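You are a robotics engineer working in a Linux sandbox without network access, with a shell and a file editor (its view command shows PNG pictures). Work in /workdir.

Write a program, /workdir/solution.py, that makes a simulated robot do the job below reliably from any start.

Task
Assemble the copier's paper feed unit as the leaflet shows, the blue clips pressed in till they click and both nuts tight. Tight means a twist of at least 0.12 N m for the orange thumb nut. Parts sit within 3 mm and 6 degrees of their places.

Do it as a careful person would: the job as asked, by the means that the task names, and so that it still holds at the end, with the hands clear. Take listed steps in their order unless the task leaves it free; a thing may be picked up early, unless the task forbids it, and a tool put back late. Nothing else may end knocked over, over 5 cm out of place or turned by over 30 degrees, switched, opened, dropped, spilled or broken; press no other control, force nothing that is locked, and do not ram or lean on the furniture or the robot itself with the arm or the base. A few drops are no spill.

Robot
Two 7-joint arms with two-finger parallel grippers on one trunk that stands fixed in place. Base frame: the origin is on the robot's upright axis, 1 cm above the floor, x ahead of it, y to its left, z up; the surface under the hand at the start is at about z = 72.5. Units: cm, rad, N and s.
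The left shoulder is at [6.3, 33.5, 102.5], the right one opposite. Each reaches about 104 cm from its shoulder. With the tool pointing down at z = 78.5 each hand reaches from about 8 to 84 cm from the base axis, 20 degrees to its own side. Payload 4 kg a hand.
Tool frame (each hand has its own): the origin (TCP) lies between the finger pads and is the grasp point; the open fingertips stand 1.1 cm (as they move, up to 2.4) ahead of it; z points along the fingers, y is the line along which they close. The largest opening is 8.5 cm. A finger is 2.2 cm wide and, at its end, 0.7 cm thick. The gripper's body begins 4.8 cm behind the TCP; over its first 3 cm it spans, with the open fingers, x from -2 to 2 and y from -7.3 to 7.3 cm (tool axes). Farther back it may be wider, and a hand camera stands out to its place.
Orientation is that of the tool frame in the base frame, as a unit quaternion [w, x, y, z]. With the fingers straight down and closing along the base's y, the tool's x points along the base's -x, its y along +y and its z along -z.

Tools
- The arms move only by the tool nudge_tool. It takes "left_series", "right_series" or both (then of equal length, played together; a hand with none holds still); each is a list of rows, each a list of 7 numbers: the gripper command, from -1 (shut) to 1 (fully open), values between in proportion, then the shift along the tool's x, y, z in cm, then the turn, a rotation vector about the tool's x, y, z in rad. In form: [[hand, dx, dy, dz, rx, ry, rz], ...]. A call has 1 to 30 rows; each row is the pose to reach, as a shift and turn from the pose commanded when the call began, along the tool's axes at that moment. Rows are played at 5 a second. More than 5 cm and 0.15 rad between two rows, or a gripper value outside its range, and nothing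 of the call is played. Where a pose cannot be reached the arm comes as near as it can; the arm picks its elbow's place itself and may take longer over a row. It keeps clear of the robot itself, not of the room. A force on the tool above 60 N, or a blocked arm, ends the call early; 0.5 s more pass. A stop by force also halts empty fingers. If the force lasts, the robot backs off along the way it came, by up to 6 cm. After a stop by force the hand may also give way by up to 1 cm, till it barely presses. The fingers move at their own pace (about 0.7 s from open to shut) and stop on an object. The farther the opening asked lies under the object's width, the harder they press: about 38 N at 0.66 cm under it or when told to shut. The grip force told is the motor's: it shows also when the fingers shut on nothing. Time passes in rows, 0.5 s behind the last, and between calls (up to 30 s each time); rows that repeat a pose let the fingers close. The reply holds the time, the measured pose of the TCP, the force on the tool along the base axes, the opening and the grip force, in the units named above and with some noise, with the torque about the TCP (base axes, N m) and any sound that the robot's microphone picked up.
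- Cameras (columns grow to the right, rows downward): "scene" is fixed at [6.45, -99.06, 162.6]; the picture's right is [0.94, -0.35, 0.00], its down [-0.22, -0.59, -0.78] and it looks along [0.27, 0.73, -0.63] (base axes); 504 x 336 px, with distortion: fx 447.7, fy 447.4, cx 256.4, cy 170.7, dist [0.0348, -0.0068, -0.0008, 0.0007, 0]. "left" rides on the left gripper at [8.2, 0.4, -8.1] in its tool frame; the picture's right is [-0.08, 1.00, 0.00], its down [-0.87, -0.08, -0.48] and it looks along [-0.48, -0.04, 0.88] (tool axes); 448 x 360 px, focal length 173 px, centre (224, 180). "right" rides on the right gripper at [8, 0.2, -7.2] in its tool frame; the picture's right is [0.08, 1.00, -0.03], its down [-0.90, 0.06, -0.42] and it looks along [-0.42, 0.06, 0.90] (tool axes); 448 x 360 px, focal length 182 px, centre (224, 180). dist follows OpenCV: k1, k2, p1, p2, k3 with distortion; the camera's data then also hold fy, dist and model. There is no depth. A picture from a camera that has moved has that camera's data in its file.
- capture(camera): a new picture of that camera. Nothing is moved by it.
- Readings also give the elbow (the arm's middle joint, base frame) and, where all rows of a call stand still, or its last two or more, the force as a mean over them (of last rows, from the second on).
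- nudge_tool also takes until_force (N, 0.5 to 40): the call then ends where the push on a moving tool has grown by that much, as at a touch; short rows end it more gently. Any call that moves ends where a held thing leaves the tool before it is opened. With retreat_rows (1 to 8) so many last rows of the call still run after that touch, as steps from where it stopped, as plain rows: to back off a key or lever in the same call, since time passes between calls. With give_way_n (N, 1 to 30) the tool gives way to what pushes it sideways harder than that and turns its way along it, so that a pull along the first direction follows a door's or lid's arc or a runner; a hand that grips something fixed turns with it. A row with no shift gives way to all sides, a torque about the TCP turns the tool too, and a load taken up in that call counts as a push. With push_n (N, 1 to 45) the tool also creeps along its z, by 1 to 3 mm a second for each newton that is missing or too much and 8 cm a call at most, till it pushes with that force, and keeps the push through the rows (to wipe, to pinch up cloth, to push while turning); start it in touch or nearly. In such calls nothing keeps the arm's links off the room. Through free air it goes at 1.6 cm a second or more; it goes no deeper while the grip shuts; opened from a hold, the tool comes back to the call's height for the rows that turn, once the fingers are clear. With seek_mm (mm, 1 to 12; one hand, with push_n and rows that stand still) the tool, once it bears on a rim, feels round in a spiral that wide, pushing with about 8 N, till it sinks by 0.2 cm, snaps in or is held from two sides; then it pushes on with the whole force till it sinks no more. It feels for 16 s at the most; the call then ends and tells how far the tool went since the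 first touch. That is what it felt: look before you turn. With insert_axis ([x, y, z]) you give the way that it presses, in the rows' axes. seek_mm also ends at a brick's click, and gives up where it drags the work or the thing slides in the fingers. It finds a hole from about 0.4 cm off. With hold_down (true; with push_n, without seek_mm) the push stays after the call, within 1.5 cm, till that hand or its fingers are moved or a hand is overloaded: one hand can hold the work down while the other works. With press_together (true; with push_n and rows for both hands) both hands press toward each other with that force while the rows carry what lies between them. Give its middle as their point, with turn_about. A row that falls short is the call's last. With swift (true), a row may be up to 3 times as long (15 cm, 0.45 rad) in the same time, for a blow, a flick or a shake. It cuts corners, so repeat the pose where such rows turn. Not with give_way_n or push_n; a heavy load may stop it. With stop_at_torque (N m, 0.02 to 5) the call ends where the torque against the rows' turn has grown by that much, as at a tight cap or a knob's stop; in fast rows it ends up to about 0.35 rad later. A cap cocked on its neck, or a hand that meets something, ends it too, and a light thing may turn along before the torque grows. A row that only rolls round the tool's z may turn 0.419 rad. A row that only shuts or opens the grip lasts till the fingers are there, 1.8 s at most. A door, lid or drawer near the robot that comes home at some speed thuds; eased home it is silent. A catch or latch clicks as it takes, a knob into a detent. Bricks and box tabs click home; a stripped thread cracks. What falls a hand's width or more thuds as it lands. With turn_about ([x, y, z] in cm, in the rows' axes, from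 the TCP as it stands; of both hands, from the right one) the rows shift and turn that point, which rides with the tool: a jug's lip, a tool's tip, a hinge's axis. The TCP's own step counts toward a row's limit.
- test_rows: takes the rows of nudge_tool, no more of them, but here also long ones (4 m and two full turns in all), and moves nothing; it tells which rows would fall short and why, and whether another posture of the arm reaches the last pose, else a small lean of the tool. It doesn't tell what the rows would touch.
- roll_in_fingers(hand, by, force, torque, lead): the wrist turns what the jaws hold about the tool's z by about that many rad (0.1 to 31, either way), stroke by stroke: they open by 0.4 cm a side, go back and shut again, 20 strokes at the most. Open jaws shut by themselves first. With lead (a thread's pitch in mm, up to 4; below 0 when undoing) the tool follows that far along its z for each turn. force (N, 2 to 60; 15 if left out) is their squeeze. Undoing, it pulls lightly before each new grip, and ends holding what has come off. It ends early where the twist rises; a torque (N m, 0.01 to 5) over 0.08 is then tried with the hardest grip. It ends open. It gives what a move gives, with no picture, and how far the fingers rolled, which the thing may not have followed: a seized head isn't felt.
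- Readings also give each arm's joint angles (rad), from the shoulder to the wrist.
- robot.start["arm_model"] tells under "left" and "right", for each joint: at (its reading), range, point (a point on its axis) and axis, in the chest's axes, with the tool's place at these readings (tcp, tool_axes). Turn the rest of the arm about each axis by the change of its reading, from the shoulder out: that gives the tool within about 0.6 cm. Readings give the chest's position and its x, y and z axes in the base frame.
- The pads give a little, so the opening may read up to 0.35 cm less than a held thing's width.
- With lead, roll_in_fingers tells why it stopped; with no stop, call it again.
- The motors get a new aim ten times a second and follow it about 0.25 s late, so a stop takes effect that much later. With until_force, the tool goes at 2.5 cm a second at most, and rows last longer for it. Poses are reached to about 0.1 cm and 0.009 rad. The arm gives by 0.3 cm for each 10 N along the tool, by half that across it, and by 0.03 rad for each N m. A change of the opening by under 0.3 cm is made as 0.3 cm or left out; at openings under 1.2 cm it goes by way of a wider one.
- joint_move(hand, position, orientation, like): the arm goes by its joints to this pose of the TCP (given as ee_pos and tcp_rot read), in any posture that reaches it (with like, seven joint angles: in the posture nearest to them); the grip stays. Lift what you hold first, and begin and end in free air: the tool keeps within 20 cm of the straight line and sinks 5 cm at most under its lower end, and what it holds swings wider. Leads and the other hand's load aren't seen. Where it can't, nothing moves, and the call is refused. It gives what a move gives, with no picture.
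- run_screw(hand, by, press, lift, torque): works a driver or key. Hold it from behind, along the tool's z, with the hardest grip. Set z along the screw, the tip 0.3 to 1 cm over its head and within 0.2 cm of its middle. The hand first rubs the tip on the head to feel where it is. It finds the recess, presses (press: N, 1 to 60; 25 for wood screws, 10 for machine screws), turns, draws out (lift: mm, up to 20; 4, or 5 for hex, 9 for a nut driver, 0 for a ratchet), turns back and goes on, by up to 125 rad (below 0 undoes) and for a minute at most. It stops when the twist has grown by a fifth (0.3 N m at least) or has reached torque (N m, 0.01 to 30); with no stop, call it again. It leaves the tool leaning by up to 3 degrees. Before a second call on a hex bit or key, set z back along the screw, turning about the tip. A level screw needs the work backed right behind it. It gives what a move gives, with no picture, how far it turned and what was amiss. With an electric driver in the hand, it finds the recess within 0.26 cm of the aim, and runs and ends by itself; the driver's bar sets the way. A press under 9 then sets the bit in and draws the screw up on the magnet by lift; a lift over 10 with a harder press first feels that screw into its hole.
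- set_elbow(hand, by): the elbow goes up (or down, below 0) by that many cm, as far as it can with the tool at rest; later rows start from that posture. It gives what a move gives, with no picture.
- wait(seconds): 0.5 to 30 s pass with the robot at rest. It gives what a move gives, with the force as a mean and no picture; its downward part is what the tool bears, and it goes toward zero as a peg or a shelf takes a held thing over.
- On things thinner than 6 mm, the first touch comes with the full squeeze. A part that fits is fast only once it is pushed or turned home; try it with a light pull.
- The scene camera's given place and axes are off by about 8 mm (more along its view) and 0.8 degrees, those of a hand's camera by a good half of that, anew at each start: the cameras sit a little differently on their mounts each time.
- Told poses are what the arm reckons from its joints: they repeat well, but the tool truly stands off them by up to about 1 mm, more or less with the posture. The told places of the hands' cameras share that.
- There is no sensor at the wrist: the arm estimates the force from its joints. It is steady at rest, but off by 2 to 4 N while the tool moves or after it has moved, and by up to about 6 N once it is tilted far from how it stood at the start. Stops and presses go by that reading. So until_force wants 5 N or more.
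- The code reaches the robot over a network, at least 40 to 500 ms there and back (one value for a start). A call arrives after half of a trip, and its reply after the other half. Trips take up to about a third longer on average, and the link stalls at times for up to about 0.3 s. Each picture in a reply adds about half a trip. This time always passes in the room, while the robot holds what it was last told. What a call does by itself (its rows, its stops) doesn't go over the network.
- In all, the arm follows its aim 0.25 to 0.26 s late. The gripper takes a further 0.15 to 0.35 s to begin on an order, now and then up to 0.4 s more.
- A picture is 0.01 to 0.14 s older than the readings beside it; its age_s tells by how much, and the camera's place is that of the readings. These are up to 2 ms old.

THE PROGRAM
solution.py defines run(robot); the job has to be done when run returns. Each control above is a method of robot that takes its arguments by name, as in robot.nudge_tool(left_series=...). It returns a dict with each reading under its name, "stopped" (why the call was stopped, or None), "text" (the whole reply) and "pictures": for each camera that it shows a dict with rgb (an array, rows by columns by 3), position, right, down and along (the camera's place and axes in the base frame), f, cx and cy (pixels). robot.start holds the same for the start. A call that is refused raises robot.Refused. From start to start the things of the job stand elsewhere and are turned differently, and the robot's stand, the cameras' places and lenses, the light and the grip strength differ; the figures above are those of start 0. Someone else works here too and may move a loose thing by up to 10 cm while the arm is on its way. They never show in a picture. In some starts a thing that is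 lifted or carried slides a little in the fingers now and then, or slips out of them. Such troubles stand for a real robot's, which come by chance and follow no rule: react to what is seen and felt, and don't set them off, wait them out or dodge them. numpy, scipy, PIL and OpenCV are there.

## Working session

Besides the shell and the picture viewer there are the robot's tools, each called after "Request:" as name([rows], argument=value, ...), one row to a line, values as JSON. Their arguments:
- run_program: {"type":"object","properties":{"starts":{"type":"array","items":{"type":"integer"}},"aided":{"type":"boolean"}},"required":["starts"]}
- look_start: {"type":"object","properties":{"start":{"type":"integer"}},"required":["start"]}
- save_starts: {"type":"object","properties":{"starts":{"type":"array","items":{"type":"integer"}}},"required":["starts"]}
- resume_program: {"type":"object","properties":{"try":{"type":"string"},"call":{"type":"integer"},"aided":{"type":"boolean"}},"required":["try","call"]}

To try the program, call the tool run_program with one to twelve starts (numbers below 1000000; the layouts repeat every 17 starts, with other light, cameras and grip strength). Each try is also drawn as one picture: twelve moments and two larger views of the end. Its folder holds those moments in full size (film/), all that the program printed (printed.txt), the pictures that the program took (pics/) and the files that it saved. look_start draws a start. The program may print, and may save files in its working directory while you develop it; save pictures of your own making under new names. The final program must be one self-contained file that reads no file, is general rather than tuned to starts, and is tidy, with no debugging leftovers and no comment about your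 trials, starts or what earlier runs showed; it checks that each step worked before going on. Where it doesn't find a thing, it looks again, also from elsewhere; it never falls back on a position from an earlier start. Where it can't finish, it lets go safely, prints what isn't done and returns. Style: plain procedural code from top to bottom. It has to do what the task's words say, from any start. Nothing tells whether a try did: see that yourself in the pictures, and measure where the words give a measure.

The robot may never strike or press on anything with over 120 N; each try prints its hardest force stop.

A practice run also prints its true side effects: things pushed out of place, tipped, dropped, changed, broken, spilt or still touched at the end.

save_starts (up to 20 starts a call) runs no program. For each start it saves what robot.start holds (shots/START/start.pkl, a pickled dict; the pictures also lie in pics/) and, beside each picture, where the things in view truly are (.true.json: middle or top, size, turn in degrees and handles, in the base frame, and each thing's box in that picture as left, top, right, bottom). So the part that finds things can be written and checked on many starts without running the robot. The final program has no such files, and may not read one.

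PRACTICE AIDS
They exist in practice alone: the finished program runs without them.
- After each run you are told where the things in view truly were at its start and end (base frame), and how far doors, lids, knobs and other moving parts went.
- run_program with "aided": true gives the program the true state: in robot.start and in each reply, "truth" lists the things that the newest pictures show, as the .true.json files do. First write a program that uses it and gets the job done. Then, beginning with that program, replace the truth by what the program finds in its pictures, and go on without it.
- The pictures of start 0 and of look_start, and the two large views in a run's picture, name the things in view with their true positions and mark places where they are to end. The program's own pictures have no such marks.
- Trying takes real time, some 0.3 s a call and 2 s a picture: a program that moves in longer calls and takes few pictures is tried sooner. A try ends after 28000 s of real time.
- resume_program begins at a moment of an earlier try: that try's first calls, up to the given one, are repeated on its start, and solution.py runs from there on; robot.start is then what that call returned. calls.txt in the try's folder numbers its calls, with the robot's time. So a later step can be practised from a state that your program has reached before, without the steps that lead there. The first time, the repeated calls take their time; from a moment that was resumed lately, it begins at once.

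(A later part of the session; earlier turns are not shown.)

```bash
cd /workdir && cat src/s1_geom.py src/s2_see.py
```

```text
"""Assembles the copier's paper feed unit. Units: cm, rad, N. Poses are 4 x 4 matrices.

The frame's own axes: x to the robot's right, y away from the robot, z up from the board.
"""
from contextlib import suppress
from itertools import islice, product
from types import SimpleNamespace as Record

import cv2
import numpy as np
from numpy.linalg import inv, norm
from scipy.spatial.transform import Rotation

X, Y, Z = np.eye(3)
DOWN = np.diag([-1.0, 1.0, -1.0, 1.0])
job = Record()


# ---------------------------------------------------------------- poses

def unit(v):
    return v / np.maximum(norm(v, axis=-1, keepdims=True), 1e-12)


def shift(v):
    pose = np.eye(4)
    pose[:3, 3] = v
    return pose


def turn(v):
    pose = np.eye(4)
    pose[:3, :3] = cv2.Rodrigues(np.array(v, float))[0]
    return pose


def nudged(x):
    return shift(x[:3]) @ turn(x[3:6])


def at(pose):
    return pose[:3, 3].copy()


def attitude(pose):
    return shift(-at(pose)) @ pose


def turned(pose, v):
    """The pose turned about base axes through its own origin."""
    return shift(at(pose)) @ turn(v) @ attitude(pose)


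def turn_of(pose):
    return Rotation.from_matrix(pose[:3, :3]).as_rotvec()


def angle_of(pose):
    return np.arccos(np.clip(np.trace(pose) / 2 - 1, -1, 1))


def lean_of(pose):
    return np.arccos(np.clip(-pose[2, 2], -1, 1))


def backed(pose, distance):
    return pose @ shift(-Z * distance)


def swing(a, b):
    """The shortest turn that takes direction a to direction b."""
    return unit(np.cross(a, b)) * np.arctan2(norm(np.cross(a, b)), a @ b)


def heading(v):
    return np.arctan2(v[1], v[0])


def apply(pose, points):
    return np.asarray(points, float) @ pose[:3, :3].T + pose[:3, 3]


def grid(*axes):
    return np.stack(np.meshgrid(*axes, indexing="ij"), -1).reshape(-1, len(axes)).astype(float)


def span(half, step):
    return np.arange(-round(half / step), round(half / step) + 1) * step


# ---------------------------------------------------------------- shapes

def prism(colour, corners, low, high, axis=2):
    """A convex solid: its planes, and its edges as (start, end, one face's normal, the other's)."""
    corners = np.asarray(corners, float)
    low, high = sorted((low, high))

    def lift(flat, height):
        return np.roll(np.c_[flat, np.full(len(flat), height)], axis + 1, 1)

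    along = np.roll(corners, -1, 0) - corners
    side = lift(unit(along[:, ::-1] * [1, -1]), 0.0)
    side *= np.sign(side[0] @ lift(corners - corners.mean(0), 0.0)[0])
    up, foot, top = lift(0 * corners, 1.0), lift(corners, low), lift(corners, high)
    edges = [(foot, np.roll(foot, -1, 0), side, -up), (top, np.roll(top, -1, 0), side, up),
             (foot, top, side, np.roll(side, 1, 0))]
    return Record(colour=colour, normals=np.r_[side, up[:1], -up[:1]], offsets=np.r_[(side * foot).sum(1), high, -low],
                  edges=np.vstack([np.stack(e, 1) for e in edges]))


def box(colour, x0, x1, y0, y1, z0, z1):
    return prism(colour, [(x0, y0), (x1, y0), (x1, y1), (x0, y1)], z0, z1)


def slab(colour, x, y, z0, z1):
    return box(colour, -x, x, -y, y, z0, z1)


def rod(colour, radius, low, high, axis=2, centre=(0, 0), sides=24):
    angle = np.arange(sides) * 2 * np.pi / sides
    return prism(colour, centre + radius * np.c_[np.cos(angle), np.sin(angle)], low, high, axis)


def hole(radius, face, centre=(0, 0)):
    return rod("hole", radius, face * 1.01, face * 1.02, centre=centre, sides=16)


def outside(shape, points):
    """How far each point lies outside the shape; below zero inside."""
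    return np.maximum.reduceat(points @ shape.normals.T - shape.offsets, shape.first, axis=1).min(1)


def blocked(shape, points, eye, margin=-0.003):
    """Whether the shape cuts the line of sight from each point to the eye."""
    height = points @ shape.normals.T - shape.offsets - margin
    rate = (eye - points) @ shape.normals.T + 1e-12
    cut = -height / rate
    enter = np.maximum.reduceat(np.where(rate < 0, cut, 0), shape.first, axis=1)
    leave = np.minimum.reduceat(np.where(rate > 0, cut, 1), shape.first, axis=1)
    return (enter < leave).any(1)


def make_shape(solids, gap, scale=1.0):
    """Joins solids and sets points along the edges of the whole."""
    shape = Record(normals=np.vstack([s.normals for s in solids]),
                   offsets=scale * np.concatenate([s.offsets for s in solids]),
                   first=np.cumsum([0] + [len(s.offsets) for s in solids[:-1]]))
    start, end, one, other = np.vstack([s.edges for s in solids]).transpose(1, 0, 2)
    length = norm(end - start, axis=1)
    count = np.maximum(1, np.round(length / gap)).astype(int)
    edge = np.repeat(np.arange(len(count)), count)
    share = np.concatenate([(np.arange(c) + 0.5) / c for c in count])[:, None]
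    points = scale * (start[edge] * (1 - share) + end[edge] * share)
    filled = sum(outside(shape, points + 0.004 * (a * one[edge] + b * other[edge])) < 0
                 for a, b in ((1, 1), (1, -1), (-1, 1)))
    real = filled % 2 == 0
    edge = edge[real]
    shape.points, shape.hollow, shape.one, shape.other = points[real], filled[real] == 2, one[edge], other[edge]
    shape.steps = scale * ((end - start) / count[:, None])[edge]
    shape.smooth = (shape.one * shape.other).sum(1) > 0.8
    shape.colours = np.repeat([s.colour for s in solids], [len(s.edges) for s in solids])[edge]
    shape.corners = scale * np.unique(start, axis=0)
    shape.low, shape.high = shape.corners.min(0), shape.corners.max(0)
    shape.by_colour = {}
    for colour in {s.colour for s in solids}:
        same = [s for s in solids if s.colour == colour]
        shape.by_colour[colour] = shape if len(same) == len(solids) else make_shape(same, 10, scale)
    return shape


SIDES = (-1, 1)
WALL_X, WALL_TOP, SLOT_Y, SLOT_FLOOR, STUD_X, POST_TOP, STUD_TOP = 9.5, 4.8, 2.4, 2.4, 6.8, 5.45, 6.7
SLOTS = [(a * WALL_X, b * SLOT_Y) for a in SIDES for b in SIDES]
SEATS = {  # where the parts go, in the leaflet's order
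    "spring": [(0, -SLOT_Y, 1.2)],
    "pad": [(0, -SLOT_Y, 2.1)],
    "bearing": [(x, y, 3.3) for x, y in SLOTS],
    "green shaft": [(0, -SLOT_Y, 3.8)],
    "black shaft": [(0, SLOT_Y, 3.8)],
    "clip": [(x, y, 5.22) for x, y in SLOTS],
    "guide": [(0, 0, 6.03)],
    "nut": [(a * STUD_X, 0, 6.6) for a in SIDES],
}
LONG, ROUND = ("green shaft", "black shaft", "guide"), ("spring", "nut")


def frame_solids():
    solids = [slab("steel", 12.8, 5.2, 0, 0.6), rod("black", 0.34, 0.6, 1.4, centre=(0, -SLOT_Y), sides=12)]
    for a in SIDES:
        wall = a * (WALL_X - 0.4), a * (WALL_X + 0.4)
        solids += [box("black", *wall, -4.8, 4.8, 0.6, SLOT_FLOOR),
                   box("black", *wall, -1.54, 1.54, SLOT_FLOOR, WALL_TOP),
                   box("black", a * 2.05, a * 2.4, -SLOT_Y - 1.3, -SLOT_Y + 1.3, 0.6, 2.3),
                   rod("steel", 0.52, 0.6, POST_TOP, centre=(a * STUD_X, 0), sides=6),
                   rod("steel", 0.25, POST_TOP, STUD_TOP, centre=(a * STUD_X, 0), sides=12)]
        for b in SIDES:
            solids += [box("black", *wall, b * 3.26, b * 4.8, SLOT_FLOOR, WALL_TOP),
                       box("black", a * 1.51, a * 2.05, b * 0.95 - SLOT_Y, b * 1.3 - SLOT_Y, 0.6, 2.3)]
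    return solids


def fixture_solids():
    """The wooden blocks, rests and strips on the board."""
    solids = [box("wood", -4.2, -3.8, -11.2, -10.8, 0, 0.9), box("wood", 2.8, 5.2, -11.6, -10.4, 0, 0.8)]
    solids += [box("wood", x - 0.5, x + 0.5, 0.6, 3.2, 0, 0.9) for x in (-29.2, -19.6)]
    for a in SIDES:
        solids += [box("wood", -6, 6, a * 5.2, a * 5.9, 0, 0.5), box("wood", a * 12.8, a * 13.6, -3, 3, 0, 0.5)]
        solids += [box("wood", a * (x - 0.4), a * (x + 0.4), 8.2, 10.8, 0, 3.2) for x in (19.5, 34)]
        solids += [box("wood", a * (x - 0.7), a * (x + 0.7), y - 0.25, y + 0.25, 0, 0.5)
                   for x in (18.5, 24) for y in (-3.8, -6.25)]
    return solids


def room_solids():
    """The board, the table and the leaflet on its stand."""
    return [box("wood", -40, 40, -18.4, 15.5, -3, 0), slab("wood", 90, 60, -30, -0.6),
            prism("white", [(18, -1), (38.5, 29), (48, -1)], -26.5, 26.5, 0)]


def shaft_solids(colour, rollers):
    solids = [rod("steel", 0.4, -10.75, 11.7, 0, sides=16), rod("white", 2.35, 10.75, 11.35, 0, sides=32)]
    solids += [rod("steel", 0.65, a * 8.3, a * 8.65, 0, sides=16) for a in SIDES]
    return solids + [rod(colour, 1.29, low, high, 0) for low, high in rollers]


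def part_solids():
    bearing = [slab("white", 0.46, 0.8, -0.9, 0.1)]
    for a in SIDES:
        bearing += [box("white", -0.46, 0.46, a * 0.445, a * 0.8, 0.1, 0.9),
                    box("white", a * 0.46, a * 0.755, -1.1, 1.1, -0.9, 0.1)]
        bearing += [box("white", a * 0.46, a * 0.755, b * 0.445, b * 1.1, 0.1, 0.9) for b in SIDES]
    return {
        "spring": [rod("steel", 0.66, -0.6, 0.6), hole(0.48, 0.6), hole(0.48, -0.6)],
        "pad": [slab("black", 2.0, 0.9, -0.3, 0.2), slab("cork", 1.8, 0.8, 0.2, 0.3)],
        "bearing": bearing,
        "green shaft": shaft_solids("green", [(-1.68, 1.68)]),
        "black shaft": shaft_solids("black", [(-5.33, -3.08), (3.08, 5.33)]),
        "clip": [slab("blue", 0.68, 1.5, -0.42, -0.06), slab("blue", 0.57, 0.88, -0.06, 0.96),
                 slab("blue", 0.36, 0.78, -0.96, -0.42)],
        "guide": [slab("grey", 8.2, 1.5, -0.58, -0.17), slab("grey", 3.98, 0.19, -0.17, 0.58)]
                 + [hole(0.27, -0.16, (a * STUD_X, 0)) for a in SIDES],
        "nut": [rod("orange", 0.99, -0.25, 0.74, sides=32), rod("orange", 0.65, -0.74, -0.25),
                hole(0.28, 0.74), hole(0.28, -0.74)],
    }


def fingertip(opening):
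    """How far the fingertips stand ahead of the TCP."""
    return np.sqrt(5.75 ** 2 - (opening / 2 - 0.57) ** 2) - 3.3


def finger_solids(opening):
    tip, inner = fingertip(opening), opening / 2
    return [box("black", -1.07, 0.9, a * inner, a * (inner + 0.75), tip - 3.75, tip - 0.05) for a in SIDES]


def hand_solids(opening):
    tip, inner = fingertip(opening), opening / 2
    solids = [box("black", -2.0, 2.0, -3.8, 3.8, -10.3, -5.0), rod("black", 4.0, -14, -9.5, sides=12)]
    for a in SIDES:
        def side(corners, half):
            return prism("black", np.array(corners) * [a, 1], -half, half, 0)
        solids += [box("black", -1.1, 1.1, a * inner, a * (inner + 0.8), tip - 3.75, tip),
                   box("black", -0.8, 0.8, a * (inner + 0.8), a * (inner + 1.45), tip - 3.75, tip - 1.2),
                   side([(inner + 0.1, tip - 3.75), (inner + 1.4, tip - 3.2), (inner + 3.2, tip - 4.7),
                         (7.0, -5.8 - 0.65 * inner), (3.0, -9.0), (inner + 0.1, tip - 5.0)], 1.35),
                   side([(inner + 0.15, tip - 3.85), (inner + 1.35, tip - 3.85), (2.0, -7.8), (0.6, -7.8)], 1.95)]
    return solids


def arm_solids(opening, lens):
    """The gripper with its camera and the wrist behind it."""
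    return hand_solids(opening) + [
        box("black", -5.3, -2, -2, 2, -12, -8.2), box("white", 0, 8, -4.6, 4.6, -18, -12.5),
        box("black", 3, lens[0] + 2.4, lens[1] - 1.6, lens[1] + 1.6, -12.5, lens[2] + 0.3),
        rod("white", 5.0, -36, -13, sides=8)]


# ---------------------------------------------------------------- pictures

BARE_BOARD = np.array([p for p in grid(span(34, 2), span(14, 1) - 1.5, [0]) if abs(p[0]) > 14 or abs(p[1]) > 7])


def make_view(arm, picture):
    """A picture with the tool's pose and the maps that shapes are matched against."""
    tool = told_pose(picture) @ inv(arm.told_mount)
    opening = round(max(job.reply[arm.name + "_gripper_width"], 0.0), 2)
    image = cv2.GaussianBlur(np.asarray(picture["rgb"], np.float32), (0, 0), 0.5) * arm.balance
    return Record(arm=arm, tool=tool, opening=opening, image=image, f=picture["f"], maps={},
                  centre=np.array([picture["cx"], picture["cy"]]) - 0.5, hand=make_shape(hand_solids(opening), 10))


def told_pose(picture):
    u, _, vt = np.linalg.svd(np.array([picture["right"], picture["down"], picture["along"]]).T)
    pose = shift(picture["position"])
    pose[:3, :3] = u @ vt
    return pose


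def snap(arm):
    return make_view(arm, job.robot.capture(camera=arm.name)["pictures"][arm.name])


def camera(view):
    return view.tool @ view.arm.mount


def pixels(view, seen):
    """Where points given in the camera's axes show in the picture."""
    return seen[..., :2] / np.maximum(seen[..., 2:], 0.5) * view.f + view.centre


def in_sight(view, seen, margin=0.1):
    """Which of these points lie in the picture and are not behind the gripper."""
    good = (seen[:, 2] > 2) & (np.abs(pixels(view, seen) - view.centre) < view.centre - 3).all(1)
    good[good] = ~blocked(view.hand, apply(view.arm.mount, seen[good]), at(view.arm.mount), margin)
    return good


def sample(image, uv, mode=cv2.INTER_LINEAR):
    return cv2.remap(image, uv.astype(np.float32), None, mode, borderMode=cv2.BORDER_REPLICATE)


def ramp(value, low, high):
    return np.clip((value - low) / (high - low), 0, 1)


def on_board(view, image):
    """The image's values where it shows the board."""
    seen = apply(inv(camera(view)) @ job.frame.pose, BARE_BOARD)
    return np.append(sample(image, pixels(view, seen)[None])[0][in_sight(view, seen)], np.median(image[:180:4, ::4]))


def likeness(view, colour):
    """How much each pixel looks like a colour, from 0 to 1; None for colours that tell nothing."""
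    if colour not in view.maps:
        r, g, b = view.image.transpose(2, 0, 1) + 10
        level = np.median(g[:180:4, ::4])
        if colour == "black":
            like = ramp(np.maximum(r, b) / level, 0.75, 0.3)
        elif colour == "hole":
            like = ramp(g / level, 1.0, 0.3)
        elif colour == "blue":
            like = ramp((b - r) / (b + r), 0.08, 0.3)
        elif colour == "green":
            like = ramp((g - np.maximum(r, b)) / g, 0.04, 0.2)
        elif colour == "orange":
            like = ramp((r - g) / (r + g), 0.04, 0.2) * ramp((r - b) / (r + b), 0.2, 0.45)
        elif colour == "glint":
            contrast = cv2.morphologyEx(np.log(b), cv2.MORPH_GRADIENT, np.ones((7, 7)))
            like = likeness(view, "pale") * ramp(contrast, 0.2, 0.45)
        elif colour == "streaky":
            closed, opened = (cv2.morphologyEx(b, way, np.ones((7, 7))) for way in (cv2.MORPH_CLOSE, cv2.MORPH_OPEN))
            like = ramp(np.log(closed / opened), 0, 1)
        elif colour == "warm":
            like = ramp((r - b) / (r + b), 0.17, 0.27)
        elif " or " in colour:
            like = np.maximum(*(likeness(view, name) for name in colour.split(" or ")))
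        elif colour == "pale":
            tint = cv2.GaussianBlur((b - r) / (b + r), (0, 0), 0.8)
            like = ramp(tint - np.median(on_board(view, tint)), 0.025, 0.07) * ramp(tint, 0.25, 0.15)
        else:
            like = None
        view.maps[colour] = like
    return view.maps[colour]


def outline(shape, view, placed, screens=()):
    """The edge points of a shape, placed in the camera's axes, that the picture shows."""
    eye = at(inv(placed))
    sight = unit(eye - shape.points)
    one, other = (sight * shape.one).sum(1), (sight * shape.other).sum(1)
    i = np.flatnonzero(np.where(shape.smooth, one * other < 0, (one > 0) | (other > 0) | shape.hollow))
    i = i[in_sight(view, apply(placed, shape.points[i]))]
    i = i[~blocked(shape, shape.points[i], eye)]
    for screen in screens:
        to_screen = inv(screen.pose) @ camera(view)
        i = i[~blocked(screen.shape, apply(to_screen @ placed, shape.points[i]), at(to_screen), 0.1)]
    points, out = shape.points[i], unit(shape.one[i] + shape.other[i])
    uv = pixels(view, apply(placed, points))
    along = pixels(view, apply(placed, points + shape.steps[i])) - uv
    normal = unit(along[:, ::-1] * [1, -1])
    normal[((pixels(view, apply(placed, points + 0.01 * out)) - uv) * normal).sum(1) < 0] *= -1
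    rim = one[i] * other[i] < 0
    for colour, same in shape.by_colour.items():
        k = rim & (shape.colours[i] == colour)
        rim[k] = ~blocked(same, eye + 5 * (points[k] + 0.05 * out[k] - eye), eye)
    return Record(points=points, uv=uv, normal=normal, length=norm(along, axis=1), rim=rim, colours=shape.colours[i])


def select(edge, keep):
    return Record(**{name: value[keep] for name, value in vars(edge).items()})


def find_edges(view, edge, reach):
    """For each edge point: how far along its normal the picture has an edge, and how clear that is."""
    steps = span(reach + 1, 0.5)
    lines = edge.uv[:, None] + steps[:, None] * edge.normal[:, None]
    aside = 0.8 * edge.normal[:, None, ::-1] * [1, -1]
    profile = sum(sample(view.image, lines + k * aside, cv2.INTER_CUBIC) for k in (-1, 0, 1)) / 3
    slope = norm(profile[:, 2:] - profile[:, :-2], axis=2) / np.sqrt(3)
    merit = slope[:, 1:-1] * ((slope[:, 1:-1] >= slope[:, 2:]) & (slope[:, 1:-1] > slope[:, :-2]))
    for colour in set(edge.colours[edge.rim]):
        if likeness(view, colour) is not None:
            k = edge.rim & (edge.colours == colour)
            inner, outer = (sample(likeness(view, colour), lines[k, 2:-2] + d * edge.normal[k, None]) for d in (-1.3, 1.3))
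            merit[k] *= ramp(inner - outer, 0, 0.2)
    best = (np.sqrt(merit) * np.exp(-0.5 * (steps[2:-2] / reach) ** 2)).argmax(1)
    rows = np.arange(len(best))
    a, b, c = (slope[rows, best + k] for k in range(3))
    peak = np.clip(0.25 * (a - c) / np.minimum(a - 2 * b + c, -1e-6), -0.25, 0.25)
    glare = 0.09 * np.sign((profile[rows, best + 3] - profile[rows, best + 1]).sum(1))
    return steps[best + 2] + peak + glare, ramp(merit[rows, best], 2, 20)


def adjust(sights, place, spread, reaches, x=None):
    """Finds the numbers x that lay outlines on the pictures' edges.

    sights: (view, function that gives the outline of a placed shape); place(x): the placing for each sight;
    spread: how far each number is expected to lie from zero. Also gives the share of edge points that agree.
    """
    x = np.zeros(len(spread)) if x is None else x
    prior = np.asarray(spread, float) ** -2
    agree = np.zeros(len(sights))
    for reach in reaches:
        placed = np.array(place(x))
        change = np.array([(np.array(place(x + 1e-5 * e)) - placed)[:, :3] / 1e-5 for e in np.eye(len(x))])
        rows = []
        for k, (view, trace) in enumerate(sights):
            edge = trace(view, placed[k])
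            if len(edge.uv):
                miss, clear = find_edges(view, edge, reach)
                seen = apply(placed[k], edge.points)
                pull = np.c_[edge.normal, -(edge.normal * seen[:, :2]).sum(1) / seen[:, 2]] * view.f / seen[:, 2:]
                lever = pull[:, :, None] * np.c_[edge.points, np.ones(len(seen))][:, None]
                rows.append((lever.reshape(-1, 12) @ change[:, k].reshape(-1, 12).T, miss,
                             clear * np.minimum(edge.length, 2), np.full(len(miss), k)))
        if not rows:
            break
        slope, miss, weight, owner = (np.concatenate(column) for column in zip(*rows))
        step = np.zeros(len(x))
        for width in max(0.3, reach / 5) * np.array([4, 2, 1.5, 1, 1, 1]):
            w = 2 * weight / (1 + ((miss - slope @ step) / width) ** 2)
            step = np.linalg.solve(slope.T @ (slope * w[:, None]) + np.diag(prior), slope.T @ (w * miss) - prior * x)
        x = x + step
        fits = (np.abs(miss - slope @ step) < 0.7) & (weight > 0.1)
        agree = np.bincount(owner, fits, len(sights)) / np.maximum(np.bincount(owner, None, len(sights)), 20)
    return x, agree


# ---------------------------------------------------------------- the cameras and the frame

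def finger_outline(view, placed):
    bare = Record(**{**vars(view), "hand": make_shape(hand_solids(view.opening)[:1], 10)})
    edge = outline(make_shape(finger_solids(view.opening), 0.1), bare, placed)
    free = (edge.points[:, 2] > fingertip(view.opening) - 0.6) | (np.abs(edge.points[:, 1]) < view.opening / 2 + 0.01)
    return select(edge, edge.rim & free)


def frame_outline(view, placed):
    """The black rims of the frame that its parts leave in sight."""
    moved = camera(view) @ placed @ inv(job.frame.pose)
    screens = [Record(shape=part.shape, pose=moved @ part.pose) for part in job.parts
               if norm(at(part.pose - job.frame.pose)) < 20]
    edge = outline(job.frame.shape, view, placed, screens)
    return select(edge, edge.rim & (edge.colours == "black"))


def mount_from_fingers(view):
    """Corrects the camera's place on the hand by where the fingers show in its picture."""
    arm = view.arm
    edge = finger_outline(view, inv(arm.mount))
    offsets = grid(span(0.9, 0.1), span(0.9, 0.1), span(3.6, 0.15))
    uv = pixels(view, apply(inv(arm.mount), edge.points) - offsets[:, None])
    shade = np.log(cv2.GaussianBlur(view.image.mean(2), (0, 0), 1.0) + 30)
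    score = np.minimum(sample(shade, uv + 2 * edge.normal) - sample(shade, uv - 2 * edge.normal), 0.5).mean(1)
    rough = arm.mount @ shift(offsets[score.argmax()])
    x, agree = adjust([(view, finger_outline)], lambda x: [inv(rough @ shift(x))], [0.3] * 3, [3, 2, 1.5])
    if agree[0] > 0.6:
        arm.mount = rough @ shift(x)
    return agree[0]


def frame_guesses(view, height):
    """Poses in which the frame's walls would explain the black patches of a picture from afar."""
    dark = np.r_[grid([-9.2, 9.2], span(4, 1), [1.5]), grid([-9.2, 9.2], [-3.9, -0.8, 0.8, 3.9], [3.7]),
                 grid([-2.1, 2.1], [-3.2, -2.6, -2.0, -1.4], [1.4])]
    light = np.r_[grid(span(4, 2), [1.5, 3.5], [0.6]), grid([-9.2, 9.2], [-7.5, 8.5], [0]),
                  grid([-14.5, 14.5, -4.6, 4.6], [-3.5, -1.5], [0.6])]
    shade = cv2.GaussianBlur(likeness(view, "black"), (0, 0), 1.2)
    spots = grid(np.arange(25, 90, 0.6), span(36, 0.6), [height])
    spots = spots[in_sight(view, apply(inv(camera(view)), spots), 1.0)]
    guesses = []
    for yaw in -np.pi / 2 + span(0.56, 0.07):
        a, b = (sample(shade, pixels(view, apply(inv(camera(view)), apply(turn(Z * yaw), p) + spots[:, None]))).mean(1)
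                for p in (dark, light))
        guesses.append(Record(pose=shift(spots[(a - b).argmax()]) @ turn(Z * yaw), score=(a - b).max()))
    return guesses


def spot_frame(view, height):
    """Finds the frame, anywhere or near where it last stood; gives how well it agrees, and its pose."""
    nearby = [job.frame.pose @ turn(Z * yaw) for yaw in span(0.2, 0.04)]
    found = []
    for guesses in (frame_guesses(view, height),
                    sweep(job.frame.shape, nearby, [view], grid(span(5, 0.2), span(5, 0.2), [0]), job.parts)):
        for guess in leading(guesses, 3):
            def pose(x):
                return shift(x[:3]) @ guess.pose @ turn(Z * x[3])
            x, agree = adjust([(view, frame_outline)], lambda x: [inv(camera(view)) @ pose(x)], [1, 1, 2, 0.1],
                              [6, 5, 4, 3, 2, 1.5])
            found.append((agree[0], pose(x)))
    return max(found, key=lambda f: f[0])
```

```bash
cd /workdir && cat src/s3_move.py
```

```text
# ---------------------------------------------------------------- moving

UPPER_ARM, FOREARM, WRIST_RANGE = 42.1, 31.4, (25.0, 73.0)
TABLE = 74.0  # a first guess at the height of the work


class Setback(Exception):
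    """A step did not work and has to be tried anew."""


def reading(arm, name):
    return np.array(job.reply[arm.name + "_" + name], float)


def measured(arm):
    pose = shift(reading(arm, "ee_pos"))
    pose[:3, :3] = Rotation.from_quat(np.roll(reading(arm, "tcp_rot"), -1)).as_matrix()
    return pose


def wrist(arm, pose):
    """Where the wrist stands from the shoulder."""
    return apply(pose, -30.9 * Z) - arm.shoulder


def twist(arm, pose):
    """About how far the wrist is rolled from the middle of its range."""
    return -arm.side * heading(wrist(arm, pose) @ pose[:3, :3])


def across(arm, pose):
    """How far the arm is swung across the chest."""
    return -arm.side * heading(wrist(arm, pose))


def bend(arm, pose):
    """How far the wrist is bent at least, wherever the elbow stands. Near zero, the wrist may flip over."""
    out = wrist(arm, pose)
    forearm = np.clip((out @ out + FOREARM ** 2 - UPPER_ARM ** 2) / (2 * FOREARM * norm(out)), -1, 1)
    return np.arccos(np.clip(pose[:3, 2] @ unit(out), -1, 1)) - np.arccos(forearm)


def in_range(arm, pose):
    return (WRIST_RANGE[0] + 0.3 < norm(wrist(arm, pose)) < WRIST_RANGE[1] - 0.3 and 0.15 < bend(arm, pose) < 1.85
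            and abs(twist(arm, pose)) < 2.85 - 0.5 * max(lean_of(pose) - 0.3, 0) and across(arm, pose) < 1.25)


def split(arm, pose):
    """The tool's position and lean, and the wrist's roll."""
    return np.r_[at(pose), swing(-Z, pose[:3, 2]), twist(arm, pose)]


def eased(arm, pose):
    """The pose, moved level where the wrist would be too near the shoulder or too far from it."""
    out = wrist(arm, pose)
    near, far = np.sqrt(np.maximum(np.square(WRIST_RANGE) - out[2] ** 2, 0))
    return shift(unit(out * [1, 1, 0]) * (np.clip(norm(out[:2]), near, far) - norm(out[:2]))) @ pose


def joined(arm, x):
    pose = eased(arm, nudged(x) @ DOWN)
    return pose @ turn(Z * arm.side * (x[6] - twist(arm, pose)))


def whole_turns(angle):
    return 2 * np.pi * round(angle / (2 * np.pi))


def path(arm, corners, step=4.5, turn_step=0.14, start=None):
    """Poses at most a step apart that lead through the corners without rolling the wrist past its stop."""
    poses = [arm.pose if start is None else start]
    marks = [split(arm, pose) for pose in poses + corners]
    if start is None:
        marks[0][6] += whole_turns(reading(arm, "joint angles")[6] - marks[0][6])
    for a, b, corner in zip(marks, marks[1:], corners):
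        if norm(b[:2] - a[:2]) < 6 and abs(b[6] - a[6]) > 5.9:
            b[6] -= whole_turns(b[6] - a[6])
        count = int(norm(b[:3] - a[:3]) / step) + 1
        for _ in range(8):
            leg = [joined(arm, x) for x in np.linspace(a, b, count + 1)[1:-1]] + [corner]
            moves = inv(poses[-1:] + leg[:-1]) @ leg
            excess = max(max(norm(at(move)) / step, angle_of(move) / turn_step) for move in moves)
            if excess <= 1:
                break
            count = min(int(count * excess) + 1, 150)
        poses += leg
    return poses[1:]


def series(arm, poses):
    grip = float(np.clip(arm.opening / 4.25 - 1, -1, 1))
    steps = inv(arm.pose) @ np.array(poses)
    return {arm.name + "_series": [[grip, *at(step).tolist(), *turn_of(step).tolist()] for step in steps]}


def play(arm, poses, **options):
    """Moves the tool through the poses and tells whether it got to the last one.

    arm.pose is the commanded pose, from which the next rows count; it is kept true by the noisy readings.
    """
    for first in range(0, len(poses), 21):
        batch = poses[first:first + 21]
        job.reply = job.robot.nudge_tool(**series(arm, batch), **options)
        job.sounds += str(job.reply.get("heard") or "")
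        stopped, error = job.reply["stopped"] or "", inv(batch[-1]) @ measured(arm)
        reached = not stopped and norm(at(error)) < 0.4 and angle_of(error) < 0.04
        if "row's line" in stopped and len(batch) > 1:
            way = unit(at(batch[-1]) - at(batch[-2]))
            arm.pose = shift(way * (way @ (at(measured(arm)) - at(batch[-1])))) @ batch[-1]
        elif reached and "push_n" not in options:
            free = not options and norm(at(batch[-1]) - at(arm.pose)) > 0.9
            trust = 0.3 if norm(at(error)) < 0.12 else 0.85 * free
            arm.pose = batch[-1] @ nudged(np.r_[trust * at(error), min(trust, 0.3) * turn_of(error)])
        else:
            arm.pose = measured(arm)
        if arm.held and reading(arm, "gripper_width") < arm.width - 0.25:
            raise Setback(f"the {arm.held.kind} slipped")
        if not reached:
            return False
    return True


def glide(arm, goal, step=4.5, **options):
    return play(arm, path(arm, [goal], step), **options)


def set_opening(arm, opening):
    arm.opening = opening
    play(arm, [arm.pose] * 2)
    return float(reading(arm, "gripper_width"))


def gap_between(shape, pose, thing):
    """About how far a placed shape is from a thing, up to 2 cm."""
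    gap = 2.0
    for a, b, change in ((shape, thing.shape, inv(thing.pose) @ pose), (thing.shape, shape, inv(pose) @ thing.pose)):
        points = apply(change, a.points)
        points = points[((points > b.low - 2) & (points < b.high + 2)).all(1)]
        gap = min(gap, outside(b, points).min()) if len(points) else gap
    return gap


def fits(shape, pose, margin, but=None):
    """Whether a placed shape keeps clear of everything. After setbacks, it may brush what is only roughly known."""
    daring = 0.1 * np.clip(job.setbacks - 1, 0, 3)
    return all(gap_between(shape, pose, thing) > margin + (thing.slack and thing.slack - daring)
               for thing in [job.room, job.frame, job.fixtures] + job.parts if thing is not but)


def hand_fits(arm, pose, opening, margin, but=None):
    opening = round(opening, 1)
    if opening not in arm.shapes:
        arm.shapes[opening] = make_shape(arm_solids(opening, at(arm.told_mount)), 0.8)
        arm.shapes[opening].points = np.r_[arm.shapes[opening].points, arm.shapes[opening].corners]
    return fits(arm.shapes[opening], pose, margin, but or arm.held)


def detour(part, start, goal):
    """Points, if any are needed, that lead a carried part round the frame rather than over it."""
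    def cost(points):
        way = apply(inv(job.frame.pose), [at(start), *points, at(goal)])[:, :2]
        over = (abs(np.linspace(way[:-1], way[1:], 40)) < [wide, 7]).all(2).mean(0)
        return norm(way[1:] - way[:-1], axis=1) @ (1 + 6 * over) + 3 * len(points)

    wide = 10 + 0.6 * part.shape.high[0]
    ring = apply(job.frame.pose, grid([-wide - 2.5, 0, wide + 2.5], [-9, 9], [0]))
    return min((points for count in range(3) for points in product(ring, repeat=count)), key=cost)


def route(arm, goal, start=None):
    """The corners of the way to a pose: up, across as low as is clear, and down."""
    origin = arm.pose if start is None else start
    by = detour(arm.held, origin, goal) if arm.held else ()
    now = reading(arm, "gripper_width")
    openings = [arm.width] if arm.held else np.linspace(arm.opening, now, int(abs(now - arm.opening) / 3 + 1.9))
    for level in job.frame.pose[2, 3] + np.array([6, 8, 10, 12, 14, 18, 22]):
        corners = [eased(arm, shift(Z * max(0, level - pose[2, 3])) @ pose)
                   for pose in (origin, *(shift(point) @ attitude(goal) for point in by), goal)]
        if all(hand_fits(arm, pose, opening, 0.7)
               and (not arm.held or fits(arm.held.shape, pose @ arm.in_hand, 0.7, arm.held))
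               for pose in path(arm, corners, 2, start=start)[len(path(arm, corners[:1], 2, start=start)):]
               for opening in openings):
            break
    return corners[int(level <= origin[2, 3]):len(corners) - int(level <= goal[2, 3])] + [goal]


def reachable(arm, corners):
    if min(bend(arm, pose) for pose in path(arm, corners, 8, 0.3)) < 0.08:
        return False
    try:
        return "fall short" not in job.robot.test_rows(**series(arm, path(arm, corners, 40, 1.3)))["text"]
    except job.robot.Refused:
        return False


def follow(arm, corners):
    """Moves through free air and tells whether the tool got there."""
    arrived = play(arm, path(arm, corners))
    if job.reply["stopped"]:
        arm.failed.append(corners[-1])
        job.frame_known = False
        raise Setback(f"the {arm.name} arm met something")
    return arrived


def travel(arm, goal):
    if not any(follow(arm, route(arm, goal)) for _ in range(2)):
        arm.failed.append(goal)
        raise Setback(f"the {arm.name} hand fell short")


def try_travel(arm, goal):
    corners = in_range(arm, goal) and route(arm, goal)
    return corners and reachable(arm, corners) and follow(arm, corners)


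def contorted(arm):
    angles = reading(arm, "joint angles")
    return max(abs(angles[[0, 2, 4]])) > 1.75 or angles[1] < -0.3 or angles[5] < 0


def park(arm):
    """Takes the hand aside, and there gives the arm its ordinary posture."""
    if norm(at(arm.pose) - at(arm.home)) > 1:
        play(arm, path(arm, route(arm, arm.home)))
    if contorted(arm):
        log("contorted", arm.name, reading(arm, "joint angles"))
        with suppress(job.robot.Refused):
            job.reply = job.robot.joint_move(hand=arm.name, position=at(arm.home).tolist(), orientation=[0, 1, 0, 0],
                                             like=[-0.4, 0.35, 0, 1.7, 0, 1.1, 0.4])
            arm.pose = measured(arm)
        log("now", reading(arm, "joint angles"), at(arm.pose), job.reply["stopped"])


def make_room(arm):
    for other in job.arms:
        if other is not arm or contorted(arm):
            park(other)


def viewpoint(arm, target, yaw, lean, distance, aside=0.0):
    """The tool's pose from which its camera sees the target clear of the fingers."""
    sight = unit(np.array([-0.3, aside, 0.95]))
    return shift(target) @ turn(Z * yaw) @ DOWN @ turn(-Y * lean) @ shift(-at(arm.mount) - distance * sight)


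# ---------------------------------------------------------------- calibration

def set_frame(pose, scale):
    """Places the frame and what stands round it. The known parts move along."""
    for part in job.parts:
        part.pose = pose @ inv(job.frame.pose) @ part.pose
    job.scale = scale
    job.frame = Record(pose=pose, slack=0, shape=make_shape(frame_solids(), 0.25, scale))
    job.room = Record(pose=pose, slack=0, shape=make_shape(room_solids(), 4, scale))
    job.fixtures = Record(pose=pose, slack=0.15, shape=make_shape(fixture_solids(), 0.5, scale))


def fit_frame(arm, views, spread, reaches):
    """Fits the camera's mount and the frame's pose and size to pictures taken from several sides."""
    mount, pose = arm.mount, job.frame.pose

    def frame_pose(x):
        return pose @ shift(x[6:9]) @ turn(Z * x[9])

    def place(x):
        to_camera, sized = inv(mount @ nudged(x)), frame_pose(x) @ np.diag([1 + x[10]] * 3 + [1])
        return [to_camera] + [to_camera @ inv(view.tool) @ shift(slack) @ sized
                              for view, slack in zip(views, x[11:].reshape(-1, 3))]

    x, agree = adjust([(views[0], finger_outline)] + [(view, frame_outline) for view in views], place,
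                      spread + [0.02] * 3 * len(views), reaches)
    arm.mount = mount @ nudged(x)
    set_frame(frame_pose(x), job.scale * (1 + x[10]))
    return agree[1:]


def white_balance(views):
    """The gains that make the frame's steel plate grey."""
    tints = []
    for view in views:
        seen = apply(inv(camera(view)) @ job.frame.pose, grid(span(4, 0.5), 1.8 + span(2, 0.5), [0.6]))
        colours = sample(view.image, pixels(view, seen)[None])[0][in_sight(view, seen)]
        tints += [c.mean() / c for c in colours if 40 < c.min() and c.max() < 235]
    return np.median(tints, 0).astype(np.float32) if tints else np.ones(3, np.float32)


def calibrate(arm, spread):
    """Looks at the frame from all sides; tells whether the pictures agree with it."""
    make_room(arm)
    arm.opening, views = 8.5, []
    for yaw, lean, distance in ((0, 0.05, 25), (0, 0.35, 24), (0.8, 0.1, 21), (1.57, 0.25, 23), (3.14, -0.3, 22),
                                (3.14, 0.1, 23), (4.7, -0.05, 22)):
        if try_travel(arm, viewpoint(arm, at(job.frame.pose) + 2 * Z, arm.side * yaw, lean, distance)):
            views.append(snap(arm))
            fit_frame(arm, views, spread, [10, 8, 6, 4, 3, 2])
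    if len(views) < 3:
        return False
    if not job.parts:
        arm.balance = arm.balance * white_balance(views)
    return np.median(fit_frame(arm, views, spread, [2, 1.5, 1.5])) > 0.6


def set_up(robot):
    job.robot, job.reply, job.arms, job.parts, job.in_vain = robot, robot.start, [], [], []
    job.sounds, job.setbacks, job.trouble, job.frame_known = "", 0, "it took too many moves", False
    job.mishaps = Setback, robot.Refused, ValueError, cv2.error
    set_frame(shift([-40, 0, 80]), 0.96)  # out of the way till it is found
    for name, side in (("right", -1), ("left", 1)):
        arm = Record(name=name, side=side, opening=8.5, balance=np.ones(3, np.float32), held=None,
                     shapes={}, failed=[])
        arm.pose = measured(arm)
        arm.mount = arm.told_mount = inv(arm.pose) @ told_pose(robot.start["pictures"][name])
        arm.shoulder = (np.array(robot.start["arm_model"][name]["point"][1]) @ robot.start["chest axes"]
                        + robot.start["chest position"])
        arm.home = shift(arm.shoulder + [38, side * 16.5, -3]) @ turn(Z * np.pi) @ DOWN
        job.arms.append(arm)
        mount_from_fingers(snap(arm))


def find_frame():
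    """Finds the frame. As long as it is bare, it also shows its size and how both hand cameras sit."""
    (right, left), before = job.arms, job.frame.pose
    mount, anywhere = [0.2, 0.2, 0.3] + [0.015] * 3, [1, 1, 1, 0.05]
    if job.parts:
        looks = [(right, [1e-4] * 6 + anywhere + [1e-4])]
    else:
        looks = [(right, mount + anywhere + [0.04]), (left, mount + [0.1, 0.1, 0.1, 0.005, 0.001])]
    for x, y in ((55, -5), (45, 10), (65, 10), (45, -20), (65, -20), (55, 0)):
        agree, pose = spot_frame(snap(right), TABLE)
        if agree > 0.55:
            set_frame(pose, job.scale)
            if all(calibrate(arm, spread) for arm, spread in looks):
                break
        make_room(right)
        try_travel(right, viewpoint(right, [x, y, TABLE], -np.pi / 2, 0, 32))
    else:
        set_frame(before, job.scale)
        raise Setback("the frame is not to be seen")
    job.shapes = {kind: make_shape(solids, 0.25 if kind in LONG else 0.14, job.scale)
                  for kind, solids in part_solids().items()}
    job.frame_known, job.last_seen = True, at(job.frame.pose)
```

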